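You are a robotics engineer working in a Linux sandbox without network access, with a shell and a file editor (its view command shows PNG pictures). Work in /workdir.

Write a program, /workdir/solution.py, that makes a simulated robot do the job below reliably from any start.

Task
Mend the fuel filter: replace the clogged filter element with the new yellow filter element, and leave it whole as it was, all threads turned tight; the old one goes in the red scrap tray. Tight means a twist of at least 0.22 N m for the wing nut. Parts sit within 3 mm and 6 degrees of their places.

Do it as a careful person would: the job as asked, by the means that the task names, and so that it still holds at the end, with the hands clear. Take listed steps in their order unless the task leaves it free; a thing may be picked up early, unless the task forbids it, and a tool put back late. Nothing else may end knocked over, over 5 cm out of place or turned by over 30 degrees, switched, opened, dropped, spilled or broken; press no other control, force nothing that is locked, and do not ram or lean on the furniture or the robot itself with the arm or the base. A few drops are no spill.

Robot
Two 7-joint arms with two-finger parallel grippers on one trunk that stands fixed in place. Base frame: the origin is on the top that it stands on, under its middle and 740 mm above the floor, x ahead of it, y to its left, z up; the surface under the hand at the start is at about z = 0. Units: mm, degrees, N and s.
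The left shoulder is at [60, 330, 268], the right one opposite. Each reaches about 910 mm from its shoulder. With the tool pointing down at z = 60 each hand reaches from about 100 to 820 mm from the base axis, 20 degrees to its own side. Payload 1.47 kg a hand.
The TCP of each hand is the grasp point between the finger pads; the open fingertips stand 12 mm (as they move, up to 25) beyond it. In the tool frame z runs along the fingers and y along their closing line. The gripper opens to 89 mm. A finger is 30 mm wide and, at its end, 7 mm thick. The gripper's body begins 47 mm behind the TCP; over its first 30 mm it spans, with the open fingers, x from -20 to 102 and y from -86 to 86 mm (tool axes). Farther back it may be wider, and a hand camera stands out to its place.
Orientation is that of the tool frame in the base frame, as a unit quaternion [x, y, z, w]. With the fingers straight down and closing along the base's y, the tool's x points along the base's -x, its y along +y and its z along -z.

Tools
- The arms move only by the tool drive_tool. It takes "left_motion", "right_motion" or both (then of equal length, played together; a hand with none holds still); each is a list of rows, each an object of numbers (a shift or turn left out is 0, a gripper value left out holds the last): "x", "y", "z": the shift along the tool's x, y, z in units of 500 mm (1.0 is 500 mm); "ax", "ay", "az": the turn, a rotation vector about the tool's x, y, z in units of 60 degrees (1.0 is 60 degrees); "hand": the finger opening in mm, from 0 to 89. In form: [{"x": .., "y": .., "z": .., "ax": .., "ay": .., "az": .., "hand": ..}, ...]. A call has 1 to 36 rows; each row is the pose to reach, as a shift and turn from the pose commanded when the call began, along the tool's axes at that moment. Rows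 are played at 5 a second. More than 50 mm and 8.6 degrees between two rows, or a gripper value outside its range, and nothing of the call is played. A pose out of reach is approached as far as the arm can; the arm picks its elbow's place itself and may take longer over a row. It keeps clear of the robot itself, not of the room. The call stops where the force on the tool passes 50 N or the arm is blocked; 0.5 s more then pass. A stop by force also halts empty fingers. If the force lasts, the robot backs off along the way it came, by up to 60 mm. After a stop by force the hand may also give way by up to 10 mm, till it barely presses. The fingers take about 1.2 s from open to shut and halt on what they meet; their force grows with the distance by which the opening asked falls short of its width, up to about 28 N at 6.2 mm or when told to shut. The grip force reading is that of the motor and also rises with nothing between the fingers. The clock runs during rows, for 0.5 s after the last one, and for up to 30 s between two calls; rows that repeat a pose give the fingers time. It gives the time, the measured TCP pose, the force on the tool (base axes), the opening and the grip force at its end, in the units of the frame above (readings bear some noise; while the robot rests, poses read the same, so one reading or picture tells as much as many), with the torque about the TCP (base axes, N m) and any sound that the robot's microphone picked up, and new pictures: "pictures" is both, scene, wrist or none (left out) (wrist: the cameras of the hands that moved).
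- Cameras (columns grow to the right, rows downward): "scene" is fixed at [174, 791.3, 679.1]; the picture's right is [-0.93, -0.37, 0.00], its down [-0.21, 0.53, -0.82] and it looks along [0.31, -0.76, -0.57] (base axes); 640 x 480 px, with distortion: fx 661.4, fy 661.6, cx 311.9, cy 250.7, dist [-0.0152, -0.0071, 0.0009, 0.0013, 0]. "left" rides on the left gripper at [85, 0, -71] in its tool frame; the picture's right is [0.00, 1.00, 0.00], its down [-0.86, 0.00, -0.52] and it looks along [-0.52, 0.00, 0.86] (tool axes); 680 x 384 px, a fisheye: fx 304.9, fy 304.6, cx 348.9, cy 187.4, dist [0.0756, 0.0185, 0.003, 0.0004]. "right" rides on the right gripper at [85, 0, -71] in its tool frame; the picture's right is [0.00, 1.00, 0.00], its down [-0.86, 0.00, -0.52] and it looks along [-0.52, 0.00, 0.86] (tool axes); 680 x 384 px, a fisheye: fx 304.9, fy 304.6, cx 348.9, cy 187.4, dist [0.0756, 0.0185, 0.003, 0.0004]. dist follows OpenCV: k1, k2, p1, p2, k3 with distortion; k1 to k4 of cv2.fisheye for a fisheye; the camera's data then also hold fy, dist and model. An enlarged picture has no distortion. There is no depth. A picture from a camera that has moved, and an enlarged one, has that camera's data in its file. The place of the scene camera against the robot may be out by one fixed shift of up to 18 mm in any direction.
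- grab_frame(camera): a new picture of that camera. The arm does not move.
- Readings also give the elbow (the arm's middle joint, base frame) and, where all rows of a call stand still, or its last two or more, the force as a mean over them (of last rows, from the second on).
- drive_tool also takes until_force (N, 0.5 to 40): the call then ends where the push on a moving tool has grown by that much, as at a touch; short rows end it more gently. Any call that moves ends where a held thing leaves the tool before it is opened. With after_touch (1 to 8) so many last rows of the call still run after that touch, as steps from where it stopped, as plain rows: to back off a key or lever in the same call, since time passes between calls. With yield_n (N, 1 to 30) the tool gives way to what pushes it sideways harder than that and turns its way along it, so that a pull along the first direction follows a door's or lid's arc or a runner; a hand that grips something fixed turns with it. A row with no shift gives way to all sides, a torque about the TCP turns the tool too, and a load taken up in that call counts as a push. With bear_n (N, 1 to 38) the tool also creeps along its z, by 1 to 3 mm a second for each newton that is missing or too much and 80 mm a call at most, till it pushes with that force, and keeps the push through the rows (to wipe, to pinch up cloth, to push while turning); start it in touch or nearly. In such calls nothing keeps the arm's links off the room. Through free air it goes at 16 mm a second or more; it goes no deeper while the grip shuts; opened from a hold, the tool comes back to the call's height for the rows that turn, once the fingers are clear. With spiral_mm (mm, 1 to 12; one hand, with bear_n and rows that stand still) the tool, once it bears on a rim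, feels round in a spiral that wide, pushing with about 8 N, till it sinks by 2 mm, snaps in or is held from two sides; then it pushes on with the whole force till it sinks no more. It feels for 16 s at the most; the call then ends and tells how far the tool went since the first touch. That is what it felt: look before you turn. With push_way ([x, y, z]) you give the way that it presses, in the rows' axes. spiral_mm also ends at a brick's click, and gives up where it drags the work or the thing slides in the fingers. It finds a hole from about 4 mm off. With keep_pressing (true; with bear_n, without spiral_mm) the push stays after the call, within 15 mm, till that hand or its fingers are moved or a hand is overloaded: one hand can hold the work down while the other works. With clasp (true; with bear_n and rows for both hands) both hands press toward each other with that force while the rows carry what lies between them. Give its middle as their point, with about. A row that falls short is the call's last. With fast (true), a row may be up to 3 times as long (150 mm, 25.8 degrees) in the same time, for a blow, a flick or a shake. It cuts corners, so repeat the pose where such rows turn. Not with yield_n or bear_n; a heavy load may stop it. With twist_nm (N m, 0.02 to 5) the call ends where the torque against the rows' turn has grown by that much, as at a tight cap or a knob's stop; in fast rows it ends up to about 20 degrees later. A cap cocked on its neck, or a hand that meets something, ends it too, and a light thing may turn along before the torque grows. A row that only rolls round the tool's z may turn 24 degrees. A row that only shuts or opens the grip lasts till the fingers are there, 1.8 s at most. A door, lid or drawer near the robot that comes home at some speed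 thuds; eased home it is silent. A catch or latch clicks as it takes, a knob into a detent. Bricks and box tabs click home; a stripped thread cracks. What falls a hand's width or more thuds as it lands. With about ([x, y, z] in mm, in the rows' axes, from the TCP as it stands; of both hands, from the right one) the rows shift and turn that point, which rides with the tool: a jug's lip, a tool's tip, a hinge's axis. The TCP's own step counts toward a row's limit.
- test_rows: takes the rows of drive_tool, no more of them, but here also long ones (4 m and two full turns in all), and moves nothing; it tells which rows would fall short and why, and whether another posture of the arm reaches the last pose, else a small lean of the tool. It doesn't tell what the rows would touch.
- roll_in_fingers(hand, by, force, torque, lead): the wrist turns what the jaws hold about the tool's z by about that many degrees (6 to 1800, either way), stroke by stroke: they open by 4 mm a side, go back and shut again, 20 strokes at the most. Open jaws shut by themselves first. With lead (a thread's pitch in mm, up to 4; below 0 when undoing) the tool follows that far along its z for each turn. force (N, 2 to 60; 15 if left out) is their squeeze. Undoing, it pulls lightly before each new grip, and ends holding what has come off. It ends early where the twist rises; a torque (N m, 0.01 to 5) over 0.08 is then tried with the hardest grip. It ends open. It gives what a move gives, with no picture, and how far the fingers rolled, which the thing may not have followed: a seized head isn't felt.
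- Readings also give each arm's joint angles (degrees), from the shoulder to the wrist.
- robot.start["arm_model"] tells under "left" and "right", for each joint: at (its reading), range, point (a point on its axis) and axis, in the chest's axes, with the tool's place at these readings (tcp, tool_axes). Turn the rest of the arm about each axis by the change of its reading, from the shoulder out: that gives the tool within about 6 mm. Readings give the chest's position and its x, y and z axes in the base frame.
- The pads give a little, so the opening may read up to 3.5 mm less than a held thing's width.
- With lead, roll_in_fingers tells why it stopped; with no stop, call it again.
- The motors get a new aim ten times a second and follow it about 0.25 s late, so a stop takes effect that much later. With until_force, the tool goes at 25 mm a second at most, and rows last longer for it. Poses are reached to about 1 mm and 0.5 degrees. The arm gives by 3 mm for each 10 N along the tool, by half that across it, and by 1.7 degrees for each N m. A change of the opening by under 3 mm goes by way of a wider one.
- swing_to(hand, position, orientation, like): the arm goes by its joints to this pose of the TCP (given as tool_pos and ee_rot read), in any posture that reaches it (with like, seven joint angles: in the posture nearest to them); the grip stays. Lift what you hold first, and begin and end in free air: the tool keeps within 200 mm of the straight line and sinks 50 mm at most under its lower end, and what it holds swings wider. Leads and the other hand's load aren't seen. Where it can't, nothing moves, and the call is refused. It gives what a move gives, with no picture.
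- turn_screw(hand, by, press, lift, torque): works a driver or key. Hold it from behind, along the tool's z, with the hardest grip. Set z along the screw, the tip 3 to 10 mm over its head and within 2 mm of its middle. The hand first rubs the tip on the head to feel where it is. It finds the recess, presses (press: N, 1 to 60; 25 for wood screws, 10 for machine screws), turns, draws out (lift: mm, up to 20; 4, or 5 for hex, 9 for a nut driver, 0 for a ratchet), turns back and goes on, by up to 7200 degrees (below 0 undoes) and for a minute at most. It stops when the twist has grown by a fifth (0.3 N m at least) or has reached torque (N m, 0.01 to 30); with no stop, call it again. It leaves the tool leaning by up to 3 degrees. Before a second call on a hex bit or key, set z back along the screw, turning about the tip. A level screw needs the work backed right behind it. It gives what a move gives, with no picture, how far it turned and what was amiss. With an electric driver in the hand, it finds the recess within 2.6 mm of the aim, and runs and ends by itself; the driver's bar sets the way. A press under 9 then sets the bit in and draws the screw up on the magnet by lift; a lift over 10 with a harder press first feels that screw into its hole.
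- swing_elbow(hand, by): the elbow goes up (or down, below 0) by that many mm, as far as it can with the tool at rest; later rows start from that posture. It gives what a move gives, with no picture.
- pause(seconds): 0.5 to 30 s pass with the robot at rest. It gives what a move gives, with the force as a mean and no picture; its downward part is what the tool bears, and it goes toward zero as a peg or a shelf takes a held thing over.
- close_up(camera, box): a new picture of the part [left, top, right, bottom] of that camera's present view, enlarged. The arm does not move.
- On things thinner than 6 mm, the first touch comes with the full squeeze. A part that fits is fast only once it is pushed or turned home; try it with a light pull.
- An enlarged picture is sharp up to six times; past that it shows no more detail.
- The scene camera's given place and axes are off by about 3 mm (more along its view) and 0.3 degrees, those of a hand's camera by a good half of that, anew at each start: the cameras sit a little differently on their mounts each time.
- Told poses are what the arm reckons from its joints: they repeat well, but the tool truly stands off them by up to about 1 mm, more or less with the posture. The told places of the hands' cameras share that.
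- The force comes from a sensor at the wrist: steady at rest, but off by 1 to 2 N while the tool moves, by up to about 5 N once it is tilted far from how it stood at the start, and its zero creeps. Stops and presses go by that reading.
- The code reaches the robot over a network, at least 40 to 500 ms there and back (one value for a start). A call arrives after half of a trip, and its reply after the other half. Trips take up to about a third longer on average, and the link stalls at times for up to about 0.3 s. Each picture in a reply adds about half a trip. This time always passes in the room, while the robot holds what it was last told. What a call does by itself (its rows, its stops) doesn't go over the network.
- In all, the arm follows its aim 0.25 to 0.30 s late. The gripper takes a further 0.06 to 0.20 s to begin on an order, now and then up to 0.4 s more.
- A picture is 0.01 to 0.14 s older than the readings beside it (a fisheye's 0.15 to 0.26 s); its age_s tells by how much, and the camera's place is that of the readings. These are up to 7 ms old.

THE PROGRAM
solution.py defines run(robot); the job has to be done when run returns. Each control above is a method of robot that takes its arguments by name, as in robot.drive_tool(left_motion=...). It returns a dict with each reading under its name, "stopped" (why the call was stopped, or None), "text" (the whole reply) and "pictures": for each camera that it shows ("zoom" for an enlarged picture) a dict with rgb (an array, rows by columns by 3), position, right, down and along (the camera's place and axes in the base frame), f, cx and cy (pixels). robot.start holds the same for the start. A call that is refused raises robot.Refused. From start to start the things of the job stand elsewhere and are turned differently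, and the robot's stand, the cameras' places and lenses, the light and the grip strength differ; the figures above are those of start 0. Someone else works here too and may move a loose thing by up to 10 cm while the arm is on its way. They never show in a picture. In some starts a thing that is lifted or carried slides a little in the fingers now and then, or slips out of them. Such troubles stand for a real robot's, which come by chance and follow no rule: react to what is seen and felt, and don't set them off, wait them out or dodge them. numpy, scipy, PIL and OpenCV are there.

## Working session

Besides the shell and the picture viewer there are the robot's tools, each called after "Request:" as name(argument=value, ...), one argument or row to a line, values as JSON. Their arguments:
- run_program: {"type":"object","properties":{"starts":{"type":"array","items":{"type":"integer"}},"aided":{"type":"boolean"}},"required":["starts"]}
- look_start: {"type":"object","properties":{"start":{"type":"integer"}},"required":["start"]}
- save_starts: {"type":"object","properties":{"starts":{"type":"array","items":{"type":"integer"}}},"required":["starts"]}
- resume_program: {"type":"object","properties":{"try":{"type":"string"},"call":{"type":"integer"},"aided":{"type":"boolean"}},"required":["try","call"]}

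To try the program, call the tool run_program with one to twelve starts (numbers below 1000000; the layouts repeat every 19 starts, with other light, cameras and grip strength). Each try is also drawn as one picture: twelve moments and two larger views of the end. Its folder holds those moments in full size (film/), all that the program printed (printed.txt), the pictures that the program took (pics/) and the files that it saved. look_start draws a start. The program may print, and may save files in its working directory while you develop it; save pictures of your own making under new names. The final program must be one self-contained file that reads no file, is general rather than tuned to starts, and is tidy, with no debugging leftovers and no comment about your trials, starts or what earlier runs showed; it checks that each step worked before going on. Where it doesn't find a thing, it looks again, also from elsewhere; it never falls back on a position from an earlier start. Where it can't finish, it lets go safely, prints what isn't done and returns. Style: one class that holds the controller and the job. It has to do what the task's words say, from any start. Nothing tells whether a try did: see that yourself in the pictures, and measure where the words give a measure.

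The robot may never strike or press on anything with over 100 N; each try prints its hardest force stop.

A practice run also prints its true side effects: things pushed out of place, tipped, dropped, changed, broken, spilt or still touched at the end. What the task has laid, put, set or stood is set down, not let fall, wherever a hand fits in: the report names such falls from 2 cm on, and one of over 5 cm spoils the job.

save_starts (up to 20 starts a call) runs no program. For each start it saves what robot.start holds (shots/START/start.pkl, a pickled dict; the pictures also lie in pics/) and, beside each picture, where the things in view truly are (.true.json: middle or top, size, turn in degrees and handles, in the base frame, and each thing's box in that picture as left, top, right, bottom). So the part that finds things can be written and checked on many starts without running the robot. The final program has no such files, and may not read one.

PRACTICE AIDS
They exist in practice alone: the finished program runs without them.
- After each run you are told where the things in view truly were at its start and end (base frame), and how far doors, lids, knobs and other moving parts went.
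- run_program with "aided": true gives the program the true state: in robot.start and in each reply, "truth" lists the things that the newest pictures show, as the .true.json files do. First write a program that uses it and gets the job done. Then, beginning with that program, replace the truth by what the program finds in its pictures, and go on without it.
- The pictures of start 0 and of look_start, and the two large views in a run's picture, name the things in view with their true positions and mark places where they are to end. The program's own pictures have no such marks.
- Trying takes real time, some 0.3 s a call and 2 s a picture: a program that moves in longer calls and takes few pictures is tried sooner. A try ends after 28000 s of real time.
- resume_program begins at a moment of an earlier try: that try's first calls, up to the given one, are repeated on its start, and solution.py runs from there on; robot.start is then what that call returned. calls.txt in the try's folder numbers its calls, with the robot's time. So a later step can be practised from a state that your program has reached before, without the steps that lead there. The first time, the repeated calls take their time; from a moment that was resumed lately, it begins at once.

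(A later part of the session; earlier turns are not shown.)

```bash
cd /workdir && grep -v "  touch\|  seat\|twist\|spiral\|filter \[" runs/024_start1002/log.txt | sed 's/\.0\b//g' | cut -c1-150 | head -90
```

```text
[218|13]   examine right [353, -178, 10] ([352.8, -178.4, 9.5], 0, 91) ([353, -178, 9], -7, 90, -132)
[218|13] grip wing nut right False 89
[218|13] RAKE ([352.8, -178.4, 9.5], 0, 91)
[242|19]   raked None [ 384. -154.   42.   38.    0.    0.]
[254|30]   examine right [377, -159, 9] ([372, -164.6, 9.5], 0, 91) ([372, -164, 9], -7, 90, -131)
[268|33] grip wing nut right [374, -167, 23, -222, 0, 0] 49
[296|49]   over [460, -250, 25, -90, 60, 0] [18, 30, -35, 130, 74, 83, -160]
[314|64]   examine right [460, -240, 15] ([460.4, -245.5, 10.8], 0, 0) ([460, -245, 11], 0, 0, -15)
[323|66] grip wing nut right [460, -245, 27, -15, 0, 0] 19
[346|79] DROP wing nut [ 455. -211.  213.   15.  -18.   -0.]
[349|81] SETBACK None
[367|98]   examine right [548, -204, 18] ([550.8, -202.3, 10.8], 0, 0) ([551, -202, 11], 0, 0, 19)
[378|100] grip wing nut right [551, -202, 27, 18, 0, 0] 19
[402|113] DROP wing nut [ 460. -239.  200.  -56.   -4.    0.]
[406|115] SETBACK None
[423|132]   examine right [484, -276, 18] ([485.6, -277.2, 10.8], 0, 180) ([486, -277, 11], 0, 180, 122)
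[437|135] grip wing nut right [482, -280, 26, 33, -15, 0] 49
[463|151]   over [460, -254, 25, -90, 60, 0] [92, -67, -112, 136, -8, 40, -104]
[473|157] SWING [76.1, -56.7, -66.4, 122.8, 7.3, 67.6, -77]
[487|168]   examine right [460, -239, 17] ([460.5, -226.9, 8.5], 0, 129) ([460, -226, 9], -6, 129, -5)
[501|172] grip wing nut right [461, -223, 28, -94, -30, 0] 49
[519|184]   over [455, -188, 27, -120, 9, 0] [6, 7, 12, 145, 13, 22, -54]
[537|199]   examine right [460, -179, 9] ([462.8, -181.5, 9.7], 0, 89) ([463, -181, 9], -7, 90, -30)
[549|201] grip wing nut right [464, -179, 23, -120, 0, 0] 49
[569|215]   over [460, -251, 25, -90, 60, 0] [-24, 25, 9, 131, 61, 66, -153]
[588|230]   examine right [461, -240, 16] ([458.5, -243.9, 10.8], 0, 0) ([458, -243, 11], 0, 0, 17)
[603|233] grip wing nut right [458, -244, 27, 17, 0, 0] 19
[625|245] SWING [86.9, -29.2, -55.3, 104.4, -23.7, 93, -163.4]
[630|248] DROP wing nut [ 454. -146.  195.  -29.  -24.    0.]
[633|250] SETBACK None
[651|267]   examine right [524, -188, 18] ([527.7, -188.6, 10.8], 0, 0) ([527, -188, 11], 0, 0, -17)
[661|268] SWING [-49.8, 46.4, 107.8, 85.9, -45.7, 105.4, -175.2]
[667|271] grip wing nut right [528, -189, 27, -17, 0, 0] 19
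[689|284] DROP wing nut [ 458. -209.  197.  -31.   -9.    0.]
[692|286] SETBACK None
[712|303]   examine right [552, -308, 18] ([552.1, -303.8, 9.6], 0, 90) ([552, -304, 9], -7, 90, 153)
[712|303] grip wing nut right False 19
[712|303] RAKE ([552.1, -303.8, 9.6], 0, 90)
[722|304] SWING [-32.9, 83.5, 146, 80, -92.7, 146.2, -175.4]
[743|312]   raked None [ 553. -267.   27.  -90.  -15.   -0.]
[759|326]   examine right [552, -272, 10] ([551.3, -304.5, 9.5], 0, 90) ([551, -304, 9], -7, 90, 155)
[759|326] grip wing nut right False 19
[759|326] RAKE ([551.3, -304.5, 9.5], 0, 90)
[788|334]   raked None [ 552. -268.   28.  -90.  -15.   -0.]
[804|348]   examine right [551, -273, 9] ([550.9, -304.8, 9.5], 0, 90) ([551, -305, 9], -7, 90, 156)
[804|348] grip wing nut right False 19
[804|348] RAKE ([550.9, -304.8, 9.5], 0, 90)
[832|356]   raked None [ 543. -268.   27.  -77.  -15.   -0.]
[845|367]   examine right [544, -274, 9] ([550.9, -305.4, 9.5], 0, 91) ([550, -305, 9], -7, 90, 157)
[845|367] grip wing nut right False 19
[845|367] RAKE ([550.9, -305.4, 9.5], 0, 91)
[870|373]   raked None [ 543. -269.   28.  -77.  -15.    0.]
[883|384]   examine right [544, -275, 10] ([550.6, -304.7, 9.8], 0, 88) ([550, -305, 9], -7, 90, 157)
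[883|384] grip wing nut right False 19
[883|384] RAKE ([550.6, -304.7, 9.8], 0, 88)
[908|390]   raked None [ 542. -267.   28.  -77.  -15.   -0.]
[921|401]   examine right [544, -274, 10] ([550.3, -305.5, 9.5], 0, 91) ([550, -305, 9], -7, 90, 157)
[921|401] grip wing nut right False 19
[921|401] RAKE ([550.3, -305.5, 9.5], 0, 91)
[946|407]   raked None [ 541. -267.   28.  -77.  -15.   -0.]
[959|418]   examine right [543, -275, 10] ([549.8, -305.2, 9.5], 0, 91) ([550, -305, 9], -7, 90, 158)
[959|418] grip wing nut right False 19
[959|418] RAKE ([549.8, -305.2, 9.5], 0, 91)
[983|424]   raked None [ 541. -268.   28.  -77.  -15.   -0.]
[997|435]   examine right [543, -274, 10] ([549.6, -304.5, 9.7], 0, 89) ([549, -305, 9], -7, 90, 158)
[997|435] grip wing nut right False 19
[997|435] RAKE ([549.6, -304.5, 9.7], 0, 89)
[1022|441]   raked None [ 541. -268.   28.  -77.  -15.   -0.]
[1035|452]   examine right [543, -274, 10] ([549.2, -304.9, 9.7], 0, 89) ([549, -305, 9], -7, 90, 159)
[1035|452] grip wing nut right False 19
[1035|452] RAKE ([549.2, -304.9, 9.7], 0, 89)
[1060|458]   raked None [ 540. -267.   28.  -77.  -15.    0.]
[1073|469]   examine right [542, -274, 10] ([549.1, -305, 9.7], 0, 89) ([549, -305, 9], -7, 90, 159)
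[1073|469] grip wing nut right False 19
[1073|469] RAKE ([549.1, -305, 9.7], 0, 89)
[1099|475]   raked None [ 540. -268.   28.  -77.  -15.    0.]
[1112|486]   examine right [542, -274, 10] ([548.7, -304.9, 9.6], 0, 89) ([549, -305, 9], -7, 90, 160)
[1112|486] grip wing nut right False 19
[1112|486] RAKE ([548.7, -304.9, 9.6], 0, 89)
[1136|492]   raked None [ 541. -268.   28.  -77.  -15.    0.]
[1149|503]   examine right [542, -274, 10] ([548.3, -304.7, 9.6], 0, 90) ([548, -305, 9], -7, 90, 161)
[1149|503] grip wing nut right False 19
[1149|503] RAKE ([548.3, -304.7, 9.6], 0, 90)
[1173|509]   raked None [ 541. -269.   27.  -77.  -15.   -0.]
[1187|521]   examine right [541, -274, 10] ([548.2, -304.8, 9.5], 0, 90) ([548, -305, 9], -7, 90, 161)
[1187|521] grip wing nut right False 19
[1187|521] RAKE ([548.2, -304.8, 9.5], 0, 90)
[1212|527]   raked None [ 540. -269.   28.  -77.  -15.    0.]
[1226|539]   examine right [541, -274, 10] ([548.2, -304.7, 9.5], 0, 90) ([548, -305, 9], -7, 90, 161)
[1226|539] grip wing nut right False 19
```

```bash
cd /workdir && wc -l src/*.py && cat src/c_job.py | sed -n 1,520p
```

```text
  388 src/a_geom.py
  268 src/b_find.py
  789 src/c_job.py
 1445 total


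# ---------------------------------------------------------------- the robot at work

ARMS = {'right': dict(shoulder=np.array([60, -330]), yaws=(-285, 45), posture=[35, -15, 5, 105, 0, 95, -140],
                      lookouts=[stance_at((300, -140, 400), 0, 15), stance_at((320, 110, 400), 0, 15),
                                stance_at((330, -100, 380), -180)], rest=stance_at((300, -300, 400))),
        'left': dict(shoulder=np.array([60, 330]), yaws=(-15, 285), posture=[55, -55, -30, 120, -25, 105, -145],
                     lookouts=[stance_at((300, 380, 400), 0, 15), stance_at((330, 250, 380), 180)],
                     rest=stance_at((430, 560, 400)))}
SURE = 0.17  # agreement of the edges from which a part counts as seen
CLEAR = 125  # height above all loose things, at which parts are carried
LOW = 25  # height at which a part is turned upright
TOUCH = 4  # N
TIGHT = 0.35  # N m, with a margin over the 0.22 asked for


class FilterMender:
    """The two arms, what they know of the bench, and the job."""

    def __init__(self, robot):
        self.robot, self.reading = robot, robot.start
        self.setbacks = RuntimeError, robot.Refused
        self.right, self.left = self.arms = [SimpleNamespace(name=name, yaw=0.0, shift=np.zeros(3), tint=None, **traits)
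                                             for name, traits in ARMS.items()]
        for self.arm in self.arms:
            self.arm.aim = self.tool()
            self.arm.lens = make_view(robot.start['pictures'][self.arm.name], self.tool(), 89, self.arm.shift)
        self.filter = self.tray = self.bare = None
        self.wings = 0.0
        self.clutter = np.zeros(TABLE.shape[:2], bool)
        self.fixtures = {'wall': WALL}
        self.places = {}
        self.held, self.in_hand, self.width, self.height = None, None, 89, CLEAR
        self.failed_grips = []

    # ------------------------------------------------------------ the job

    def run(self):
        steps = [('find the filter, the tray and the new element', self.survey),
                 ('measure the stud', self.measure_stud),
                 ('take off the wing nut', lambda: self.move(NUT, self.park)),
                 ('take off the canister', lambda: self.move(CANISTER, self.park)),
                 ('take off the spring plate', lambda: self.move(PLATE, self.park)),
                 ('put the clogged element in the tray', lambda: self.move(OLD, self.discard)),
                 ('fit the new element', lambda: self.move(NEW, self.mount)),
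                 ('fit the spring plate', lambda: self.move(PLATE, self.mount)),
                 ('fit the canister', lambda: self.move(CANISTER, self.mount)),
                 ('screw the wing nut on tight', lambda: self.move(NUT, self.screw_on)),
                 ('see that the clogged element is still in the tray', self.check_tray)]
        try:
            while steps:
                steps[0][1]()
                steps.pop(0)
            print('The filter is mended.')
        except (*self.setbacks, LookupError) as setback:
            print(f'Gave up: {setback}. Not done: {"; ".join(name for name, _ in steps)}.')
            self.recover()
        with contextlib.suppress(*self.setbacks):
            self.travel(self.arm.rest)

    def survey(self):
        views = []
        for self.arm in (self.left, self.right):
            self.swing_out()
            for opening in (0, 89):  # shut and open, the fingers hide different parts of the bench
                self.drive([{'hand': opening}])
                views.append(self.look())
        more = self.look_around()
        while not self.identify(views) and (view := next(more, None)):
            views.append(view)
        if self.filter is None or self.tray is None:
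            raise RuntimeError('the filter or the tray is nowhere to be seen')
        known = np.vstack([self.obstacles(), apply(self.tray, TRAY_BLOCK), POSTS])
        self.note_clutter(*np.any([bare_and_seen(view, known) for view in views], axis=0))

    def identify(self, views):
        """Notes what the views show of the filter, the tray and the new element; tells whether they show all."""
        base = find_filter(views)
        if base is None:
            return False
        self.note_filter(base)
        trays = (find_tray(view, self.obstacles()) for view in reversed(views))
        tray = next((tray for tray in trays if tray is not None), None)
        element = find_standing(NEW, views, 0, apply(base, FITTINGS))
        if tray is not None:
            self.note_tray(tray)
        if element is not None:
            self.places[NEW.name] = element
        return tray is not None and element is not None

    def measure_stud(self):
        self.arm = self.right
        with contextlib.suppress(*self.setbacks):
            self.use(self.left)
            self.calibrate(((0, 270), (0, 215), (120, 215)))
        self.use(self.right)
        self.calibrate(((0, 270), (0, 203), (-90, 203), (-179, 203), (-90, 240)))

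    def calibrate(self, tour):
        """Measures the stud's axis and the true seat of the camera from views of the nut, each at a (yaw, z)."""
        nut, equations, sightings = self.places[NUT.name], [], []
        for yaw, z in tour:
            if not self.travel(stance_at((*nut[:2, 3], z if sightings else 270), yaw)):
                continue
            view = self.zoom(apply(nut, NUT.middle), 40)
            guesses = [nut @ pose(turn=spin * UP) for spin in range(0, 1 if sightings else 180, 15)]
            place, agreement = best_fit(NUT, guesses, [view], [3 * X, 3 * Y, 4 * ray_to(NUT, nut, view)], [5 * UP])
            if agreement > SURE:
                nut = depth_settled(NUT, place, view, self.places[NUT.name], UP)
                equations.append(np.c_[X, Y, -view.tool[:3, :3]])
                sightings.append(place[:3, 3] - UP * NUT_TIGHT)
        if len(sightings) < 3:
            raise RuntimeError('the wing nut does not show on the filter')
        solution = np.linalg.lstsq(np.vstack(equations), np.hstack(sightings), rcond=None)[0]
        self.arm.shift, self.wings = solution[2:], heading(nut[:, 0])
        self.note_filter(pose((*solution[:2], 0), turn_of(self.filter)))

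    def move(self, part, deliver):
        """Fetches a part and delivers it, starting over whenever it slips, tilts or is not where it should be."""
        for _ in range(14):
            try:
                fresh = part.name not in self.places
                if fresh:
                    self.search(part)
                if part is OLD and self.in_tray(part):
                    return
                if not self.take(part, fresh):
                    self.rake(part)
                    continue
                self.height = CLEAR if self.upright() else LOW
                self.lift(part)
                if self.upright() and (self.arm is self.right or part is NEW):
                    self.height = CLEAR
                    return deliver(part)
                self.park(part)
            except self.setbacks as setback:
                print(f'Trying again: {setback}.')
                self.recover()
        raise RuntimeError(f'the {part.name} could not be brought to its place')

    def park(self, part):
        self.set_down(part, self.free_spots(part))

    def discard(self, part):
        for _ in range(3):
            if not self.follow_tray():
                break
        self.set_down(part, [apply(self.tray, (along, 0, TRAY_FLOOR)) for along in (0, 25, -25)])
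        if not self.in_tray(part):
            raise RuntimeError(f'the {part.name} is not in the tray')

    def check_tray(self):
        self.use(self.right)
        self.go_to(stance_at((*self.places[OLD.name][:2, 3], 260)))
        if not self.confirm(OLD):
            self.search(OLD)
        self.follow_tray()
        self.move(OLD, self.discard)

    def mount(self, part, yaw=0):
        """Lowers the held part over the stud on to its seat and lets it go there."""
        self.go_to(self.over_stud(STUD_TOP + 25, yaw))
        self.regard()
        if not self.upright():
            raise RuntimeError(f'the {part.name} has tilted in the fingers')
        self.glide(self.over_stud(STUD_TOP + 12, yaw))
        self.glide(self.over_stud(part.seat - 5, yaw), 3, until_force=TOUCH)
        # The nut's seat lies so close under the stud's end that only feeling round tells that it is there.
        if part is NUT:
            self.feel_round()
        for _ in range(3):
            if self.foot() > part.seat + 3:
                self.regard()
            if self.foot() > part.seat + 3:
                self.feel_round()
        if self.foot() > part.seat + 6:
            raise RuntimeError(f'the {part.name} does not go down on the stud')
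        self.release()
        self.check_seat(part, part.seat)

    def feel_round(self):
        self.drive([{}, {}], bear_n=8, spiral_mm=5)
        self.check_hold()

    def screw_on(self, nut):
        """Starts the nut so that its wings end as they were, runs it down and tightens it."""
        turn = self.wings + THREAD_TURN - heading((self.tool() @ self.in_hand)[:, 0]) + self.stance()[3]
        self.mount(nut, max(self.yaws(self.arm, turn, 180)))
        if not self.take(nut, True):
            raise RuntimeError('the wing nut cannot be gripped on the stud')
        idle = []
        for _ in range(20):
            idle.append(self.read('wrist_torque')[2])
            step = 15 if self.foot() > NUT_TIGHT + 2.5 else 5
            if self.turn_nut(np.clip(180 + self.stance()[3], 0, 180), step, twist_nm=0.15):
                break
            self.regrip(-180)
        for _ in range(40):
            if self.twist() - np.median(idle[-5:]) >= TIGHT:
                break
            self.turn_nut(2, 2)
        else:
            raise RuntimeError('the wing nut does not get tight')
        if self.foot() > NUT_TIGHT + 2:
            raise RuntimeError('the wing nut binds before it is home')
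        self.release()
        self.check_seat(nut, NUT_TIGHT)

    def unscrew(self):
        """Turns the held nut until a light pull lifts it off the stud."""
        for _ in range(20):
            self.turn_nut(-np.clip(-self.stance()[3], 0, 180), 15)
            if self.foot() > NUT.seat - 1.2:
                here = self.stance()
                if not self.glide(raised(here, 8), 1, until_force=TOUCH):
                    return
                self.glide(here)
            self.regrip(180)
        raise RuntimeError('the wing nut does not come off')

    def turn_nut(self, by, step, **guard):
        """Turns clockwise by so many degrees, following the thread; tells whether the twist stopped it."""
        sink = min(by / 360 * THREAD_PITCH, max(self.foot() - NUT_TIGHT, 0))
        stopped = self.drive(self.roll(by, step, sink), **guard)
        if stopped and 'asked' not in stopped:
            raise RuntimeError(f'turning the wing nut was stopped ({stopped})')
        return bool(stopped)

    def regrip(self, by):
        """Opens wider than the wings, rolls the wrist back and grips the nut again."""
        rows = self.roll(by, 22.5, 0)
        if self.drive([{'hand': 64}, *rows, {**rows[-1], 'hand': 0}]) or abs(self.opening() - self.width) > 8:
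            raise RuntimeError('the fingers missed the wing nut')

    # ------------------------------------------------------------ handling parts

    def take(self, part, fresh):
        """Shuts the fingers on a part after a last look at it; False if no grip has room and is in reach.

        A part that has only just been measured is gripped even if that look is in doubt.
        """
        stance = self.approach(part)
        if stance is None:
            return False
        self.drive([{'hand': opening_for(self.width)}])
        planned = self.places[part.name]
        if not self.confirm(part) and not fresh:
            raise RuntimeError(f'the {part.name} is not where it was')
        place = self.places.pop(part.name, planned)
        if self.off_axis(place) < 3:
            place[:2, 3] = self.filter[:2, 3]
        correction = place @ inv(planned)
        stance = np.r_[apply(correction, stance[:3]), stance[3] + heading(correction[:, 0]), stance[4:]]
        self.failed_grips.append(stance)
        self.glide(np.r_[stance[:2], self.stance()[2], stance[3:]])
        if self.glide(stance, 5, until_force=TOUCH + 2) and self.stance()[2] > stance[2] + 2:
            raise RuntimeError(f'the fingers met something on the way to the {part.name}')
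        self.drive([{'hand': 0}])
        if abs(self.opening() - self.width) > 6:
            raise RuntimeError(f'the fingers missed the {part.name}')
        self.failed_grips.clear()
        self.held, self.in_hand = part, squared(part, inv(self.tool()) @ place)
        return True

    def approach(self, part):
        """Brings a hand above the best grip in reach, if possible one that holds the part upright; gives its stance."""
        arms = self.arms if lean(self.places[part.name]) < 25 else self.arms_at_hand()
        for upright, arm in itertools.product((True, False), arms):
            out_of_reach = []
            for _, stance, width, place in self.grips(part, arm, upright):
                if not any(alike(stance, other) for other in out_of_reach):
                    self.use(arm)
                    if self.travel(self.above(stance), stance, self.lifted(stance, lowest(part, place))):
                        self.places[part.name], self.width = place, width
                        return stance
                    out_of_reach.append(stance)
        return None

    def grips(self, part, arm, upright):
        """The grips with room for the hand, best first: (cost, stance, width, the part's place)."""
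        cloud, place, found = self.obstacles(slack=10), self.places[part.name], []
        for place in [place] + [flipped(part, place)] * int(part.reversible and lean(place) > 60):
            for (grip, line), pitch in itertools.product(closing_lines(part, place), PITCHES):
                for yaw in self.yaws(arm, heading(line) - 90, 360):
                    stance = grip_stance(part, place, grip, line, stance_at(ORIGIN, yaw, pitch))
                    if stance is None:
                        continue
                    needed = upright_pitch(inv(tool_pose(stance)) @ place)
                    if upright != (abs(needed) < 8):
                        continue
                    room = hand_gap(arm, stance, opening_for(grip[2]), cloud)
                    lean_left = abs(needed - np.clip(needed, PITCHES[0], PITCHES[-1]))
                    unsuited = (grip is part.top_grip) != (lean(place) < 25)
                    failures = sum(alike(stance, other) for other in self.failed_grips)
                    if room > 1 and failures < 2:
                        cost = (0.5 * lean_left + 30 * (lean_left > part.steady) + 15 * unsuited + 10 * failures
                                - 2 * min(room, 15) + strain(arm, stance))
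                        found.append((cost, stance, grip[2], place))
        return sorted(found, key=lambda option: option[0])

    def lift(self, part):
        if part is NUT and self.off_axis(self.tool() @ self.in_hand) < 4 and self.foot() > NUT_TIGHT - 4:
            self.unscrew()
        if self.glide(self.lifted(self.stance(), self.foot()), 5, until_force=15):
            raise RuntimeError(f'the {part.name} is caught')
        self.regard()

    def rake(self, part):
        """Draws a part that no hand can grip toward open space, with the shut fingertips on top of it."""
        place = self.places.pop(part.name)
        skin, cloud = apply(place, part.skin), self.obstacles(slack=10)
        around = np.vstack([cloud, POSTS])
        around = cKDTree(around[around[:, 2] > skin[:, 2].min() + 2])
        way = max(ring(45, 0, 10)[:, :3], key=lambda way: sum(around.query(skin + way * share)[0].min()
                                                              for share in (0.3, 0.6, 1)))
        tips = np.r_[apply(place, part.middle)[:2], skin[:, 2].max()] - 0.15 * way
        for arm in self.arms_at_hand():
            options = []
            for yaw, pitch in itertools.product(self.yaws(arm, heading(way), 45), PITCHES):
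                stance = stance_at(apply(tool_pose(stance_at(tips, yaw, pitch)), -fingertip(0) * UP), yaw, pitch)
                room = hand_gap(arm, stance, 0, cloud)
                if room > -5:
                    askew = abs(np.sin(np.radians(yaw - heading(way))))
                    options.append((20 * askew + 0.3 * abs(pitch) - 3 * min(room, 8) + strain(arm, stance), stance))
            for _, stance in sorted(options, key=lambda option: option[0]):
                self.use(arm)
                if self.travel(self.above(stance), stance, stance + stance_at(way)):
                    self.drive([{'hand': 0}])
                    if self.glide(raised(stance, -15), 4, until_force=TOUCH) and self.stance()[2] < stance[2] + 10:
                        here = self.stance()
                        self.drive(self.rows(between(here, here + stance_at(way), 3, 1)), bear_n=5)
                    self.glide(self.above(self.stance()), 20)
                    self.failed_grips.clear()
                    return self.search(part, apply(place, part.middle) + 0.7 * way)
        raise RuntimeError(f'no hand can get at the {part.name}')

    def set_down(self, part, spots):
        """Stands the held part, as upright as the hand can, on the first spot in reach and looks where it is."""
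        for _ in range(3):
            before = self.in_hand
            stance = self.bring_over(spots)
            self.regard()
            if self.in_hand is before:
                break
        floor = lowest(part, tool_pose(stance) @ self.in_hand)
        touched = self.glide(raised(stance, -12), 4, until_force=TOUCH)
        if self.foot() > floor + 5:
            self.regard()
        if not touched or self.foot() > floor + 12:
            self.bare &= norm(TABLE[..., :2] - stance[:2], axis=2) > 60
            raise RuntimeError(f'the {part.name} did not touch down where it should')
        place = self.release()
        self.places[part.name] = self.settled(part, place)
        if lean(place) > 10 or not self.confirm(part):
            self.search(part, apply(place, part.middle))

    def bring_over(self, spots):
        """Carries the held part above a spot; gives the stance at which it will touch down."""
        cloud = self.obstacles()
        for pitch, spot in itertools.product(resting_pitches(self.held, self.in_hand), spots):
            stances = [self.stance_on(spot, yaw, pitch) for yaw in self.yaws(self.arm, 0, 30)]
            stances = [stance for stance in stances if hand_gap(self.arm, stance, opening_for(self.width), cloud) > 10]
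            for stance in sorted(stances, key=lambda stance: strain(self.arm, stance))[:3]:
                if self.travel(raised(stance, self.height), stance):
                    return stance
        raise RuntimeError(f'there is no room to set the {self.held.name} down')

    def stance_on(self, spot, yaw, pitch):
        """The stance at which the held part, or else a fingertip, meets the surface at a spot."""
        tool = tool_pose(stance_at(ORIGIN, yaw, pitch))
        place = tool @ self.in_hand
        tips = apply(tool, [(side, 0, fingertip(self.width)) for side in (-15, 15)])
        depth = min(lowest(self.held, place), tips[:, 2].min() - 0.5)
        return stance_at(spot - np.r_[apply(place, self.held.middle)[:2], depth], yaw, pitch)

    def over_stud(self, height, yaw):
        """The stance at which the held part stands on the stud's axis with its foot at this height."""
        pitch = upright_pitch(self.in_hand)
        foot = (tool_pose(stance_at(ORIGIN, yaw, pitch)) @ self.in_hand)[:3, 3]
        return stance_at(self.filter[:3, 3] + UP * height - foot, yaw, pitch)

    def lifted(self, stance, foot):
        """The stance at which a part gripped with its foot at this height is clear of the stud or of loose things."""
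        clear = STUD_TOP + 18 if self.off_axis(tool_pose(stance)) < 70 else self.height
        return raised(stance, max(clear - foot, 5))

    @staticmethod
    def above(stance):
        return raised(stance, max(CLEAR + 25 - stance[2], 70))

    def free_spots(self, part):
        """Spots on bare table, near the hand but away from all things and from the ways of the elements."""
        spots = np.array([spot for spot in block((190, -300, 0), (460, 270, 0), 30) if self.bare[cell_of(spot)]])
        ends = [self.tray] + [place for name, place in self.places.items() if name == NEW.name]
        ways = [np.linspace(self.filter[:3, 3], end[:3, 3], 15) for end in ends]
        cloud = np.vstack([self.obstacles(), apply(self.tray, TRAY_BLOCK), POSTS, *ways])
        room = cKDTree(cloud[:, :2]).query(spots[:, :2])[0] - part.radius
        apart = cKDTree(np.vstack([self.fixtures['clutter'], WALL])).query(spots, distance_upper_bound=200)[0]
        costs = (0.15 * norm(spots[:, :2] - self.stance()[:2], axis=1) + 0.5 * np.maximum(250 - spots[:, 0], 0)
                 - np.minimum(room, 80) - 0.2 * np.minimum(apart, 200))
        return [spots[index] for index in np.argsort(costs) if room[index] > 25][:15]

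    def release(self):
        """Opens the fingers and lifts them clear; gives the place at which the part was let go."""
        place = self.tool() @ self.in_hand if self.held else None
        self.held, self.height = None, CLEAR
        self.drive([{'hand': max(opening_for(self.width), min(self.opening(), 89))}])
        self.glide(self.above(self.stance()), 20)
        return place

    def recover(self):
        """After a setback: sets down what is still held and frees the hand."""
        with contextlib.suppress(*self.setbacks):
            self.height = CLEAR
            self.pause()
            if self.holding() and (self.foot() > STUD_TOP + 5 or self.off_axis(self.tool() @ self.in_hand) > 20):
                self.regard()
                self.park(self.held)
        with contextlib.suppress(*self.setbacks):
            if self.holding():
                self.glide(raised(self.stance(), -self.stance()[2]), 4, until_force=TOUCH)
        with contextlib.suppress(*self.setbacks):
            if self.held or self.stance()[2] < STUD_TOP + 50:
                self.release()

    # ------------------------------------------------------------ looking

    def look(self):
        self.pause()
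        return self.view_of(self.robot.grab_frame(camera=self.arm.name)['pictures'][self.arm.name])

    def zoom(self, point, half):
        """An enlarged view of what lies within so many mm of a point."""
        self.pause()
        lens = self.arm.lens
        point = apply(lens.tool @ inv(self.tool()), point)
        pixel, size = project(lens, point), half * lens.focal[0] / norm(point - lens.eye)
        box = np.clip([pixel - size, pixel + size], 0, lens.rgb.shape[1::-1]).astype(int)
        return self.view_of(self.robot.close_up(camera=self.arm.name, box=box.ravel().tolist())['pictures']['zoom'])

    def view_of(self, picture):
        view = make_view(picture, self.tool(), self.opening(), self.arm.shift)
        if self.arm.tint is None:
            self.arm.tint = table_tint(view)
        view.colours = colour_maps(view, self.arm.tint)
        return view

    def look_around(self):
        """Wide views: from above where the hand is, then from the lookouts."""
        here = self.stance()
        tour = [(self.arm, stance_at((*here[:2], max(here[2], 340)), here[3]))]
        tour += [(arm, stance) for arm in self.arms_at_hand() for stance in arm.lookouts]
        for arm, stance in tour:
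            self.use(arm)
            if self.travel(stance):
                yield self.look()

    def confirm(self, part):
        """Measures a part again where it is thought to be, and forgets that place if it is not there."""
        expected = self.places.pop(part.name)
        view = self.zoom(apply(expected, part.middle), part.size / 2 + 15)
        turns = [5 * UP] if part.wing or lean(expected) > 25 else []
        place, agreement = fit(part, expected, [view], [4 * X, 4 * Y, 2 * ray_to(part, expected, view)], turns)
        place = depth_settled(part, place, view, expected, UP)
        if agreement > SURE and abs(place[2, 3] - expected[2, 3]) < 2 and has_colour(part, place, [view]):
            self.places[part.name] = place
        return part.name in self.places

    def check_seat(self, part, height):
        """Checks from above that a part sits on the stud with its foot at this height."""
        spins = range(0, 180, 15) if part.wing else [0]
        guesses = [self.filter @ pose(UP * height, spin * UP) for spin in spins]
        view = self.zoom(apply(guesses[0], part.middle), part.size / 2 + 15)
        place, agreement = best_fit(part, guesses, [view], [X, Y, 3 * UP], [5 * UP] * bool(part.wing))
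        place = depth_settled(part, place, view, guesses[0], X + Y)
        if agreement < SURE or abs(place[2, 3] - height) > 4 or self.off_axis(place) > 4:
            raise RuntimeError(f'the {part.name} does not sit in its place')
        self.places[part.name] = pose(guesses[0][:3, 3], turn_of(place))

    def regard(self):
        """Looks at the held part and notes if it has slid or tilted in the fingers."""
        part, tool = self.held, self.tool()
        expected, (across, between_pads, along) = tool @ self.in_hand, tool[:3, :3].T
        view = self.zoom(apply(expected, part.middle), part.size * 0.6 + 5)
        guesses = [pose(-slide * UP) @ expected for slide in (0, 10, 25)]
        place, agreement = best_fit(part, guesses, [view], [2 * across, between_pads, 4 * along], [4 * between_pads])
        place = depth_settled(part, place, view, expected, X + Y)
        change = inv(expected) @ place
        if agreement > SURE and (norm(apply(change, part.middle) - part.middle) > 2.5 or lean(change) > 6):
            self.in_hand = squared(part, inv(tool) @ place)

    def follow_tray(self):
        """Looks for the tray, first from above where it was; tells whether it has been moved."""
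        self.go_to(stance_at((*self.tray[:2, 3], 300)))
        for view in self.look_around():
            hiding = [apply(view.tool @ self.in_hand, self.held.skin)] if self.held else []
            hiding += [apply(self.places[part.name], part.skin) for part in PARTS if part.name in self.places]
            tray = find_tray(view, np.vstack(hiding))
            if tray is not None:
                moved = norm(tray[:3, 3] - self.tray[:3, 3]) > 15
                self.note_tray(tray)
                return moved
        raise RuntimeError('the tray is nowhere to be seen')

    def search(self, part, *hints):
        """Finds a part that may lie in any way, at the hints first."""
        self.places.pop(part.name, None)
        for looks in (2, 4):
            tried = []
            for point in itertools.chain(hints, self.likely_points(part)):
                if all(norm(point - other) > 25 for other in tried):
                    tried.append(point)
                    if self.examine(part, point, looks):
                        return
        raise LookupError(f'the {part.name} is nowhere to be seen')

    def likely_points(self, part):
        """Where a lost part may be: on the stud, at clear patches of its colour, at faint ones, or close by the filter."""
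        stud, last, faint = apply(self.filter, UP * (part.seat + part.height / 2 + part.size / 5)), self.stance()[:2], []
```

```bash
cd /workdir && wc -l runs/024_start1002/log.txt && sed -n 90,260p runs/024_start1002/log.txt | cut -c1-220
```

```text
126 runs/024_start1002/log.txt
[1187|521] grip wing nut right False 19
[1187|521] RAKE ([548.2, -304.8, 9.5], 0.0, 90)
[1212|527]   raked None [ 540. -269.   28.  -77.  -15.    0.]
[1226|539]   examine right [541.0, -274.0, 10.0] ([548.2, -304.7, 9.5], 0.0, 90) ([548.0, -305.0, 9.0], -7.0, 90, 161.0)
[1226|539] grip wing nut right False 19
[1226|539] RAKE ([548.2, -304.7, 9.5], 0.0, 90)
[1251|545]   raked None [ 540. -269.   28.  -77.  -15.    0.]
[1264|557]   examine right [541.0, -274.0, 10.0] ([548.1, -304.7, 9.5], 0.0, 90) ([548.0, -305.0, 9.0], -7.0, 90, 162.0)
[1264|557] FAILED wing nut RuntimeError('the wing nut could not be brought to its place')
[1264|557] SETBACK the wing nut could not be brought to its place
[1281|563] grip canister right [305.0, -20.0, 138.0, 0.0, 0.0, 0.0] 72
[1302|576]   over [460.0, -150.0, 87.0, 0.0, 0.0, 0.0] [4, -5, 20, 125, 2, 60, -157]
[1312|580]   touch foot -0.3 [-0.0, -0.0, -4.0]
[1318|586] grip spring plate right [305.0, -20.0, 160.0, 0.0, 0.0, 0.0] 20
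[1340|601] DROP spring plate [ 214. -141.  208.  -57.  -30.   -0.]
[1343|603] SETBACK None
[1361|620]   examine right [212.0, -144.0, 15.0] ([221.3, -150.2, 8.0], 0.0, 0) ([221.0, -150.0, 9.0], 0.0, 0, -145.0)
[1369|622] grip spring plate right [221.0, -150.0, 30.0, 0.0, 0.0, 0.0] 20
[1386|630]   stop stopped in row 22 (right hand): the held thing left the tool [ 221. -150.  128.    0.   -0.   -0.] 0.0
[1386|630] SETBACK the spring plate slipped out of the fingers
[1404|647]   examine right [212.0, -152.0, 15.0] ([223.2, -150.6, 8.0], -0.0, 0) ([223.0, -150.0, 9.0], 0.0, 0, -136.0)
[1410|649] grip spring plate right [223.0, -151.0, 30.0, 0.0, 0.0, 0.0] 20
[1433|662] DROP spring plate [ 210. -146.  200.  -24.  -30.   -0.]
[1436|664] SETBACK None
[1454|681]   examine right [200.0, -136.0, 15.0] ([208.7, -141.9, 8.0], -0.0, 0) ([209.0, -141.0, 9.0], 0.0, 0, -158.0)
[1459|683] grip spring plate right [209.0, -142.0, 30.0, 0.0, 0.0, 0.0] 20
[1484|698] SETBACK the spring plate slipped out of the fingers
[1502|715]   examine right [196.0, -112.0, 15.0] ([197.7, -126.5, 8.0], 0.0, 0) ([198.0, -126.0, 9.0], 0.0, 0, 108.0)
[1507|717] grip spring plate right [198.0, -127.0, 30.0, 0.0, 0.0, 0.0] 20
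[1531|731] DROP spring plate [ 267. -159.  138.  -28.   60.   -0.]
[1534|733] SETBACK None
[1553|750]   examine right [200.0, -148.0, 15.0] ([208.2, -148.7, 8.0], -0.0, 0) ([208.0, -148.0, 9.0], 0.0, 0, 70.0)
[1559|752] grip spring plate right [208.0, -149.0, 30.0, 0.0, 0.0, 0.0] 20
[1580|765]   over [190.0, -150.0, 30.0, 0.0, -0.0, 0.0] [52, -50, 2, 169, 2, 62, -127]
[1590|769]   touch foot -0.3 [-0.0, -0.0, -1.0]
[1594|773] PARKED spring plate
[1594|773] {'pause': 115, 'grab_frame': 11, 'test_rows': 111, 'drive_tool': 437, 'close_up': 95, 'swing_to': 4}
```

```bash
cd /workdir && sed -n 520,800p src/c_job.py
```

```text
        stud, last, faint = apply(self.filter, UP * (part.seat + part.height / 2 + part.size / 5)), self.stance()[:2], []
        if self.off_axis(self.tool()) < 60:
            yield stud
        for view in self.look_around():
            patches = sorted(self.patches(part, view), key=lambda patch: (150 + norm(patch[1][:2] - last)) / patch[0])
            faint += [patch for patch in patches if patch[0] <= 0.15]
            yield from [point for strength, point in patches if strength > 0.15][:3]
        yield stud
        yield from [point for _, point in sorted(faint, key=lambda patch: -patch[0])[:6]]
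        yield from apply(self.filter, [(x, y, BASE_TOP + part.size / 4) for x in (-55, 55) for y in (-45, 45)])

    def patches(self, part, view):
        """Where the view shows the part's colour on nothing that is known: (strength, point)."""
        fixed = {'brass': FITTINGS, 'dark': BASE_PLATE}.get(part.colour, np.empty((0, 3)))
        others = [apply(self.filter, fixed), self.fixtures['clutter'][self.fixtures['clutter'][:, 2] > 50]]
        others += [apply(self.places[other.name], other.skin) for other in PARTS if other.name in self.places]
        return [(strength, point) for strength, point in blobs(part, view, part.size / 3, np.vstack(others))
                if point[0] < BENCH_DEPTH and not self.clutter[cell_of(point)]]

    def examine(self, part, point, looks):
        """Notes the part's place if two of so many close views show it near the point; tells whether they did."""
        for views in itertools.pairwise(itertools.islice(self.close_views(part, point), looks)):
            place = recognise(part, views, point)
            if place is not None and self.vacant(part, place):
                self.places[part.name] = self.settled(part, place)
                return True
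        return False

    def close_views(self, part, point):
        """Enlarged views of a point, each from another side."""
        sides = []
        for arm in self.arms_at_hand():
            for stance, eye in self.vantages(arm, part, point)[:20]:
                if all(unit(eye - point) @ side < 0.93 for side in sides):
                    self.use(arm)
                    if self.travel(stance):
                        sides.append(unit(eye - point))
                        self.drive([{'hand': 89}])
                        yield self.zoom(point, part.size / 2 + 35)

    def vantages(self, arm, part, point):
        """Stances, each with its camera's place, that give a view of the point; the handiest first."""
        lens, cloud = arm.lens, self.obstacles()
        in_the_way = cKDTree(np.vstack([cloud, POSTS]))
        inward = unit((arm.lookouts[0][:3] - point) * (1, 1, 0))
        options = []
        for away, rise, yaw in itertools.product((0, 90, 180), (170, 260), self.yaws(arm, 0, 45)):
            stance = stance_at(point + away * inward + rise * UP, yaw)
            to_lens = lens.tool @ inv(tool_pose(stance))
            eye = apply(inv(to_lens), lens.eye)
            if shows(lens, apply(to_lens, point + 20 * np.array([X, Y, -X, -Y]))).all() and hand_gap(arm, stance, None, cloud) > 20:
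                ray = np.linspace(point + unit(eye - point) * (part.size / 2 + 10), eye, 25)
                hidden = in_the_way.query(ray)[0].min() < 12
                options.append((away + rise + abs(yaw - arm.yaw) / 2 + 200 * hidden, stance, eye))
        return [option[1:] for option in sorted(options, key=lambda option: option[0])]

    # ------------------------------------------------------------ what is known of the bench

    def note_filter(self, base):
        """Notes where the filter stands while it is still whole."""
        self.filter, self.fixtures['filter'] = base, apply(base, FILTER_BODY)
        for part, foot in ((OLD, OLD.seat), (PLATE, PLATE.seat), (CANISTER, CANISTER.seat), (NUT, NUT_TIGHT)):
            self.places[part.name] = pose(base[:3, 3] + UP * foot, UP * self.wings)

    def note_tray(self, tray):
        self.tray, self.fixtures['tray'] = tray, apply(tray, TRAY_WALLS)

    def note_clutter(self, bare, seen):
        """Notes where other things stand; what was not seen counts as the nearest cell that was."""
        heights = clutter_heights(bare, seen)
        nearest = ndimage.distance_transform_edt(~seen, return_distances=False, return_indices=True)
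        self.bare, self.clutter = bare, distance_to(heights[tuple(nearest)] == 0) > 15
        self.fixtures['clutter'] = shell(heights)

    def obstacles(self, slack=0):
        """Points on all that is known; slack takes back so much of the margin that lies before the clutter."""
        fixed = [points + slack * X * (name == 'clutter') for name, points in self.fixtures.items()]
        return np.vstack(fixed + [apply(self.places[part.name], part.skin) for part in PARTS if part.name in self.places])

    def off_axis(self, place):
        return norm(place[:2, 3] - self.filter[:2, 3])

    def in_tray(self, part):
        middle = apply(inv(self.tray) @ self.places[part.name], part.middle)
        return (abs(middle[:2]) < TRAY_HALF - 20).all() and middle[2] < TRAY_FLOOR + part.height / 2 + 5

    def vacant(self, part, place):
        """Whether the part can be at a place: not within clutter, the filter's bowl or a part of the same colour."""
        middle = apply(place, part.middle)
        twins = [apply(self.places[other.name], other.middle) for other in PARTS
                 if other.name in self.places and other.colour == part.colour]
        in_bowl = self.off_axis(pose(middle)) < BOWL_RADIUS and lowest(part, place) < 35
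        return not (self.clutter[cell_of(middle)] or in_bowl or any(norm(middle - twin) < 15 for twin in twins))

    def settled(self, part, place):
        """A measured place, made upright and put on the surface beneath where it is nearly so."""
        if lean(place) < 10:
            place = nudged(part, place, np.r_[0, 0, 0, np.degrees(np.cross(place[:3, 2], UP))])
        floor, middle = 0, apply(place, part.middle)
        for frame, half, top in ((self.tray, TRAY_HALF, TRAY_FLOOR), (self.filter, BASE_HALF, BASE_TOP)):
            if (abs(apply(inv(frame), middle)[:2]) < half).all():
                floor = top
        height = lowest(part, place) - floor
        return pose(-height * UP) @ place if height < 6 else place

    # ------------------------------------------------------------ moving

    def use(self, arm):
        """Makes an arm the working one, with the other out of its way."""
        if arm is not self.arm:
            self.go_to(self.arm.rest)
            self.arm = arm

    def arms_at_hand(self):
        """The arms that may take over, the working one first."""
        return [self.arm] + [arm for arm in self.arms if arm is not self.arm and not self.held]

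    def swing_out(self):
        """Brings the working arm to its first lookout, in a posture with room to turn the wrist."""
        stance = self.arm.lookouts[0]
        orientation = Rotation.from_matrix(tool_pose(stance)[:3, :3]).as_quat()
        try:
            self.reading = self.robot.swing_to(hand=self.arm.name, position=list(stance[:3]),
                                               orientation=orientation.tolist(), like=self.arm.posture)
            self.arm.aim, self.arm.yaw = self.tool(), stance[3]
        except self.robot.Refused:
            self.go_to(stance)

    def unwind(self):
        """Tilted moves wind up the arm's rolling joints; this brings it back to its usual posture."""
        wound = abs(np.subtract(self.read('joint angles'), self.arm.posture))
        if wound[2] > 75 or wound[4] > 110:
            with contextlib.suppress(*self.setbacks):
                self.glide(raised(self.stance(), max(380 - self.stance()[2], 0)))
            self.swing_out()

    def go_to(self, goal):
        if not self.travel(goal):
            raise RuntimeError(f'the {self.arm.name} arm has no way to {goal[:3].round()}')

    def travel(self, goal, *onward):
        """Goes to the goal over all things, if it and the onward stances are in reach; tells whether they are."""
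        if self.height == CLEAR:
            self.unwind()
        start, cloud = self.stance(), self.obstacles()
        # A tilted hand that turns far would wind up the arm's joints, so it turns level on the way.
        levelled = max(abs(start[4]), abs(goal[4])) > 20 and abs(goal[3] - start[3]) > 30
        for stops in ([(start[:2] + goal[:2]) / 2] * int(levelled), [self.arm.lookouts[0][:2]]):
            for z in np.arange(max(min(start[2], goal[2]), self.height + 25), 480, 20):
                first, last = (raised(end, max(z - end[2], 0)) for end in (start, goal))
                way = [first, *(stance_at((*stop, z), end[3]) for stop in stops for end in (start, goal)), last]
                passed = [stance for a, b in zip(way, way[1:]) for stance in between(a, b, 25, 15)]
                if all(self.room(stance, cloud) > 15 for stance in passed):
                    break
            else:
                continue
            if self.reaches(*way, goal, *onward):
                for stance in (*way, goal):
                    self.cruise(stance)
                return True
        return False

    def cruise(self, goal):
        """Glides through free air, where the measured pose can correct the reckoning of the commanded one."""
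        if norm(goal - self.stance()) > 1:
            self.glide(goal)
            error = inv(self.arm.aim) @ self.tool()
            self.arm.aim = self.arm.aim @ pose(0.4 * error[:3, 3], 0.4 * turn_of(error))

    def room(self, stance, cloud):
        carried = gap(tool_pose(stance) @ self.in_hand, self.held.box, cloud) if self.held else np.inf
        return min(hand_gap(self.arm, stance, None, cloud), carried)

    def reaches(self, *stances):
        way = [self.stance(), *stances]
        rows = self.rows([stance for a, b in zip(way, way[1:]) for stance in between(a, b, 1000, 45)])
        return 'every row is in reach' in self.robot.test_rows(**{f'{self.arm.name}_motion': rows})['text']

    @staticmethod
    def yaws(arm, first, step):
        low, high = arm.yaws
        return np.arange(low + (first - low) % step, high + 1, step)

    def glide(self, goal, shift=40, **guard):
        """Goes straight to a stance in rows of so many mm; tells whether the guard ended the move at a touch."""
        stances, misses = between(self.stance(), goal, shift, 7.5), 0
        while stances:
            batch, stances = stances[:22], stances[22:]
            stopped = self.drive(self.rows(batch), **guard)
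            self.check_hold()
            if stopped and 'asked' in stopped:
                return True
            if norm(self.tool()[:3, 3] - batch[-1][:3]) > 8:
                stances, misses = between(self.stance(), goal, shift, 7.5), misses + 1
            if stopped or misses > 2:
                raise RuntimeError(f'the {self.arm.name} arm stopped short ({stopped or "out of reach"})')
        return False

    def rows(self, stances):
        rows, turn = [], np.zeros(3)
        for stance in stances:
            step = inv(self.arm.aim) @ tool_pose(stance)
            short = turn_of(step)
            turn = min(short, short - 360 * unit(short), key=lambda option: norm(option - turn))
            rows.append(dict(zip(('x', 'y', 'z', 'ax', 'ay', 'az'), np.r_[step[:3, 3] / 500, turn / 60].tolist())))
        return rows

    @staticmethod
    def roll(by, step, sink):
        """Rows that turn the tool about its z in steps of so many degrees while it sinks along it."""
        shares = np.linspace(0, 1, max(int(np.ceil(abs(by) / step)), 1) + 1)[1:]
        return [{'az': float(share * by / 60), 'z': float(share * sink / 500)} for share in shares]

    def drive(self, rows, **options):
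        """Plays rows and keeps reckoning of the commanded pose; gives the reason for a stop, or None."""
        arm, last = self.arm, rows[-1]
        self.reading = self.robot.drive_tool(**{f'{arm.name}_motion': rows}, **options)
        shift, turn = np.reshape([last.get(key, 0) for key in ('x', 'y', 'z', 'ax', 'ay', 'az')], (2, 3))
        arm.aim = arm.aim @ pose(500 * shift, 60 * turn)
        miss = inv(arm.aim) @ self.tool()
        if self.reading['stopped'] or 'bear_n' in options or max(norm(miss[:3, 3]), norm(turn_of(miss))) > 5:
            arm.aim = self.tool()
        arm.yaw -= 30 * turn[2]  # half the roll tells which way round a half turn went
        arm.yaw = self.stance()[3]
        return self.reading['stopped']

    def pause(self):
        self.reading = self.robot.pause(seconds=0.5)

    # ------------------------------------------------------------ readings

    def read(self, name):
        return self.reading[f'{self.arm.name}_{name}']

    def tool(self):
        return pose(self.read('tool_pos'), Rotation.from_quat(self.read('ee_rot')).as_rotvec(degrees=True))

    def stance(self):
        aim, yaw = self.arm.aim, self.arm.yaw
        return stance_at(aim[:3, 3], yaw + wrap(heading(aim[:, 1]) - 90 - yaw),
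                         np.degrees(np.arctan2(aim[2, 0], -aim[2, 2])), np.degrees(np.arcsin(aim[2, 1])))

    def opening(self):
        return self.read('gripper_width')

    def holding(self):
        return self.held is not None and self.opening() > 0.8

    def upright(self):
        return abs(upright_pitch(self.in_hand)) < 12

    def check_hold(self):
        if self.held and not self.holding():
            raise RuntimeError(f'the {self.held.name} slipped out of the fingers')

    def foot(self):
        """The height of the held part's lowest point."""
        return lowest(self.held, self.tool() @ self.in_hand)

    def twist(self):
        """The torque against clockwise turning, as a mean of some readings at rest."""
        torques = []
        for _ in range(3):
            self.pause()
            torques.append(self.read('wrist_torque')[2])
        return np.mean(torques)


def run(robot):
    FilterMender(robot).run()
```

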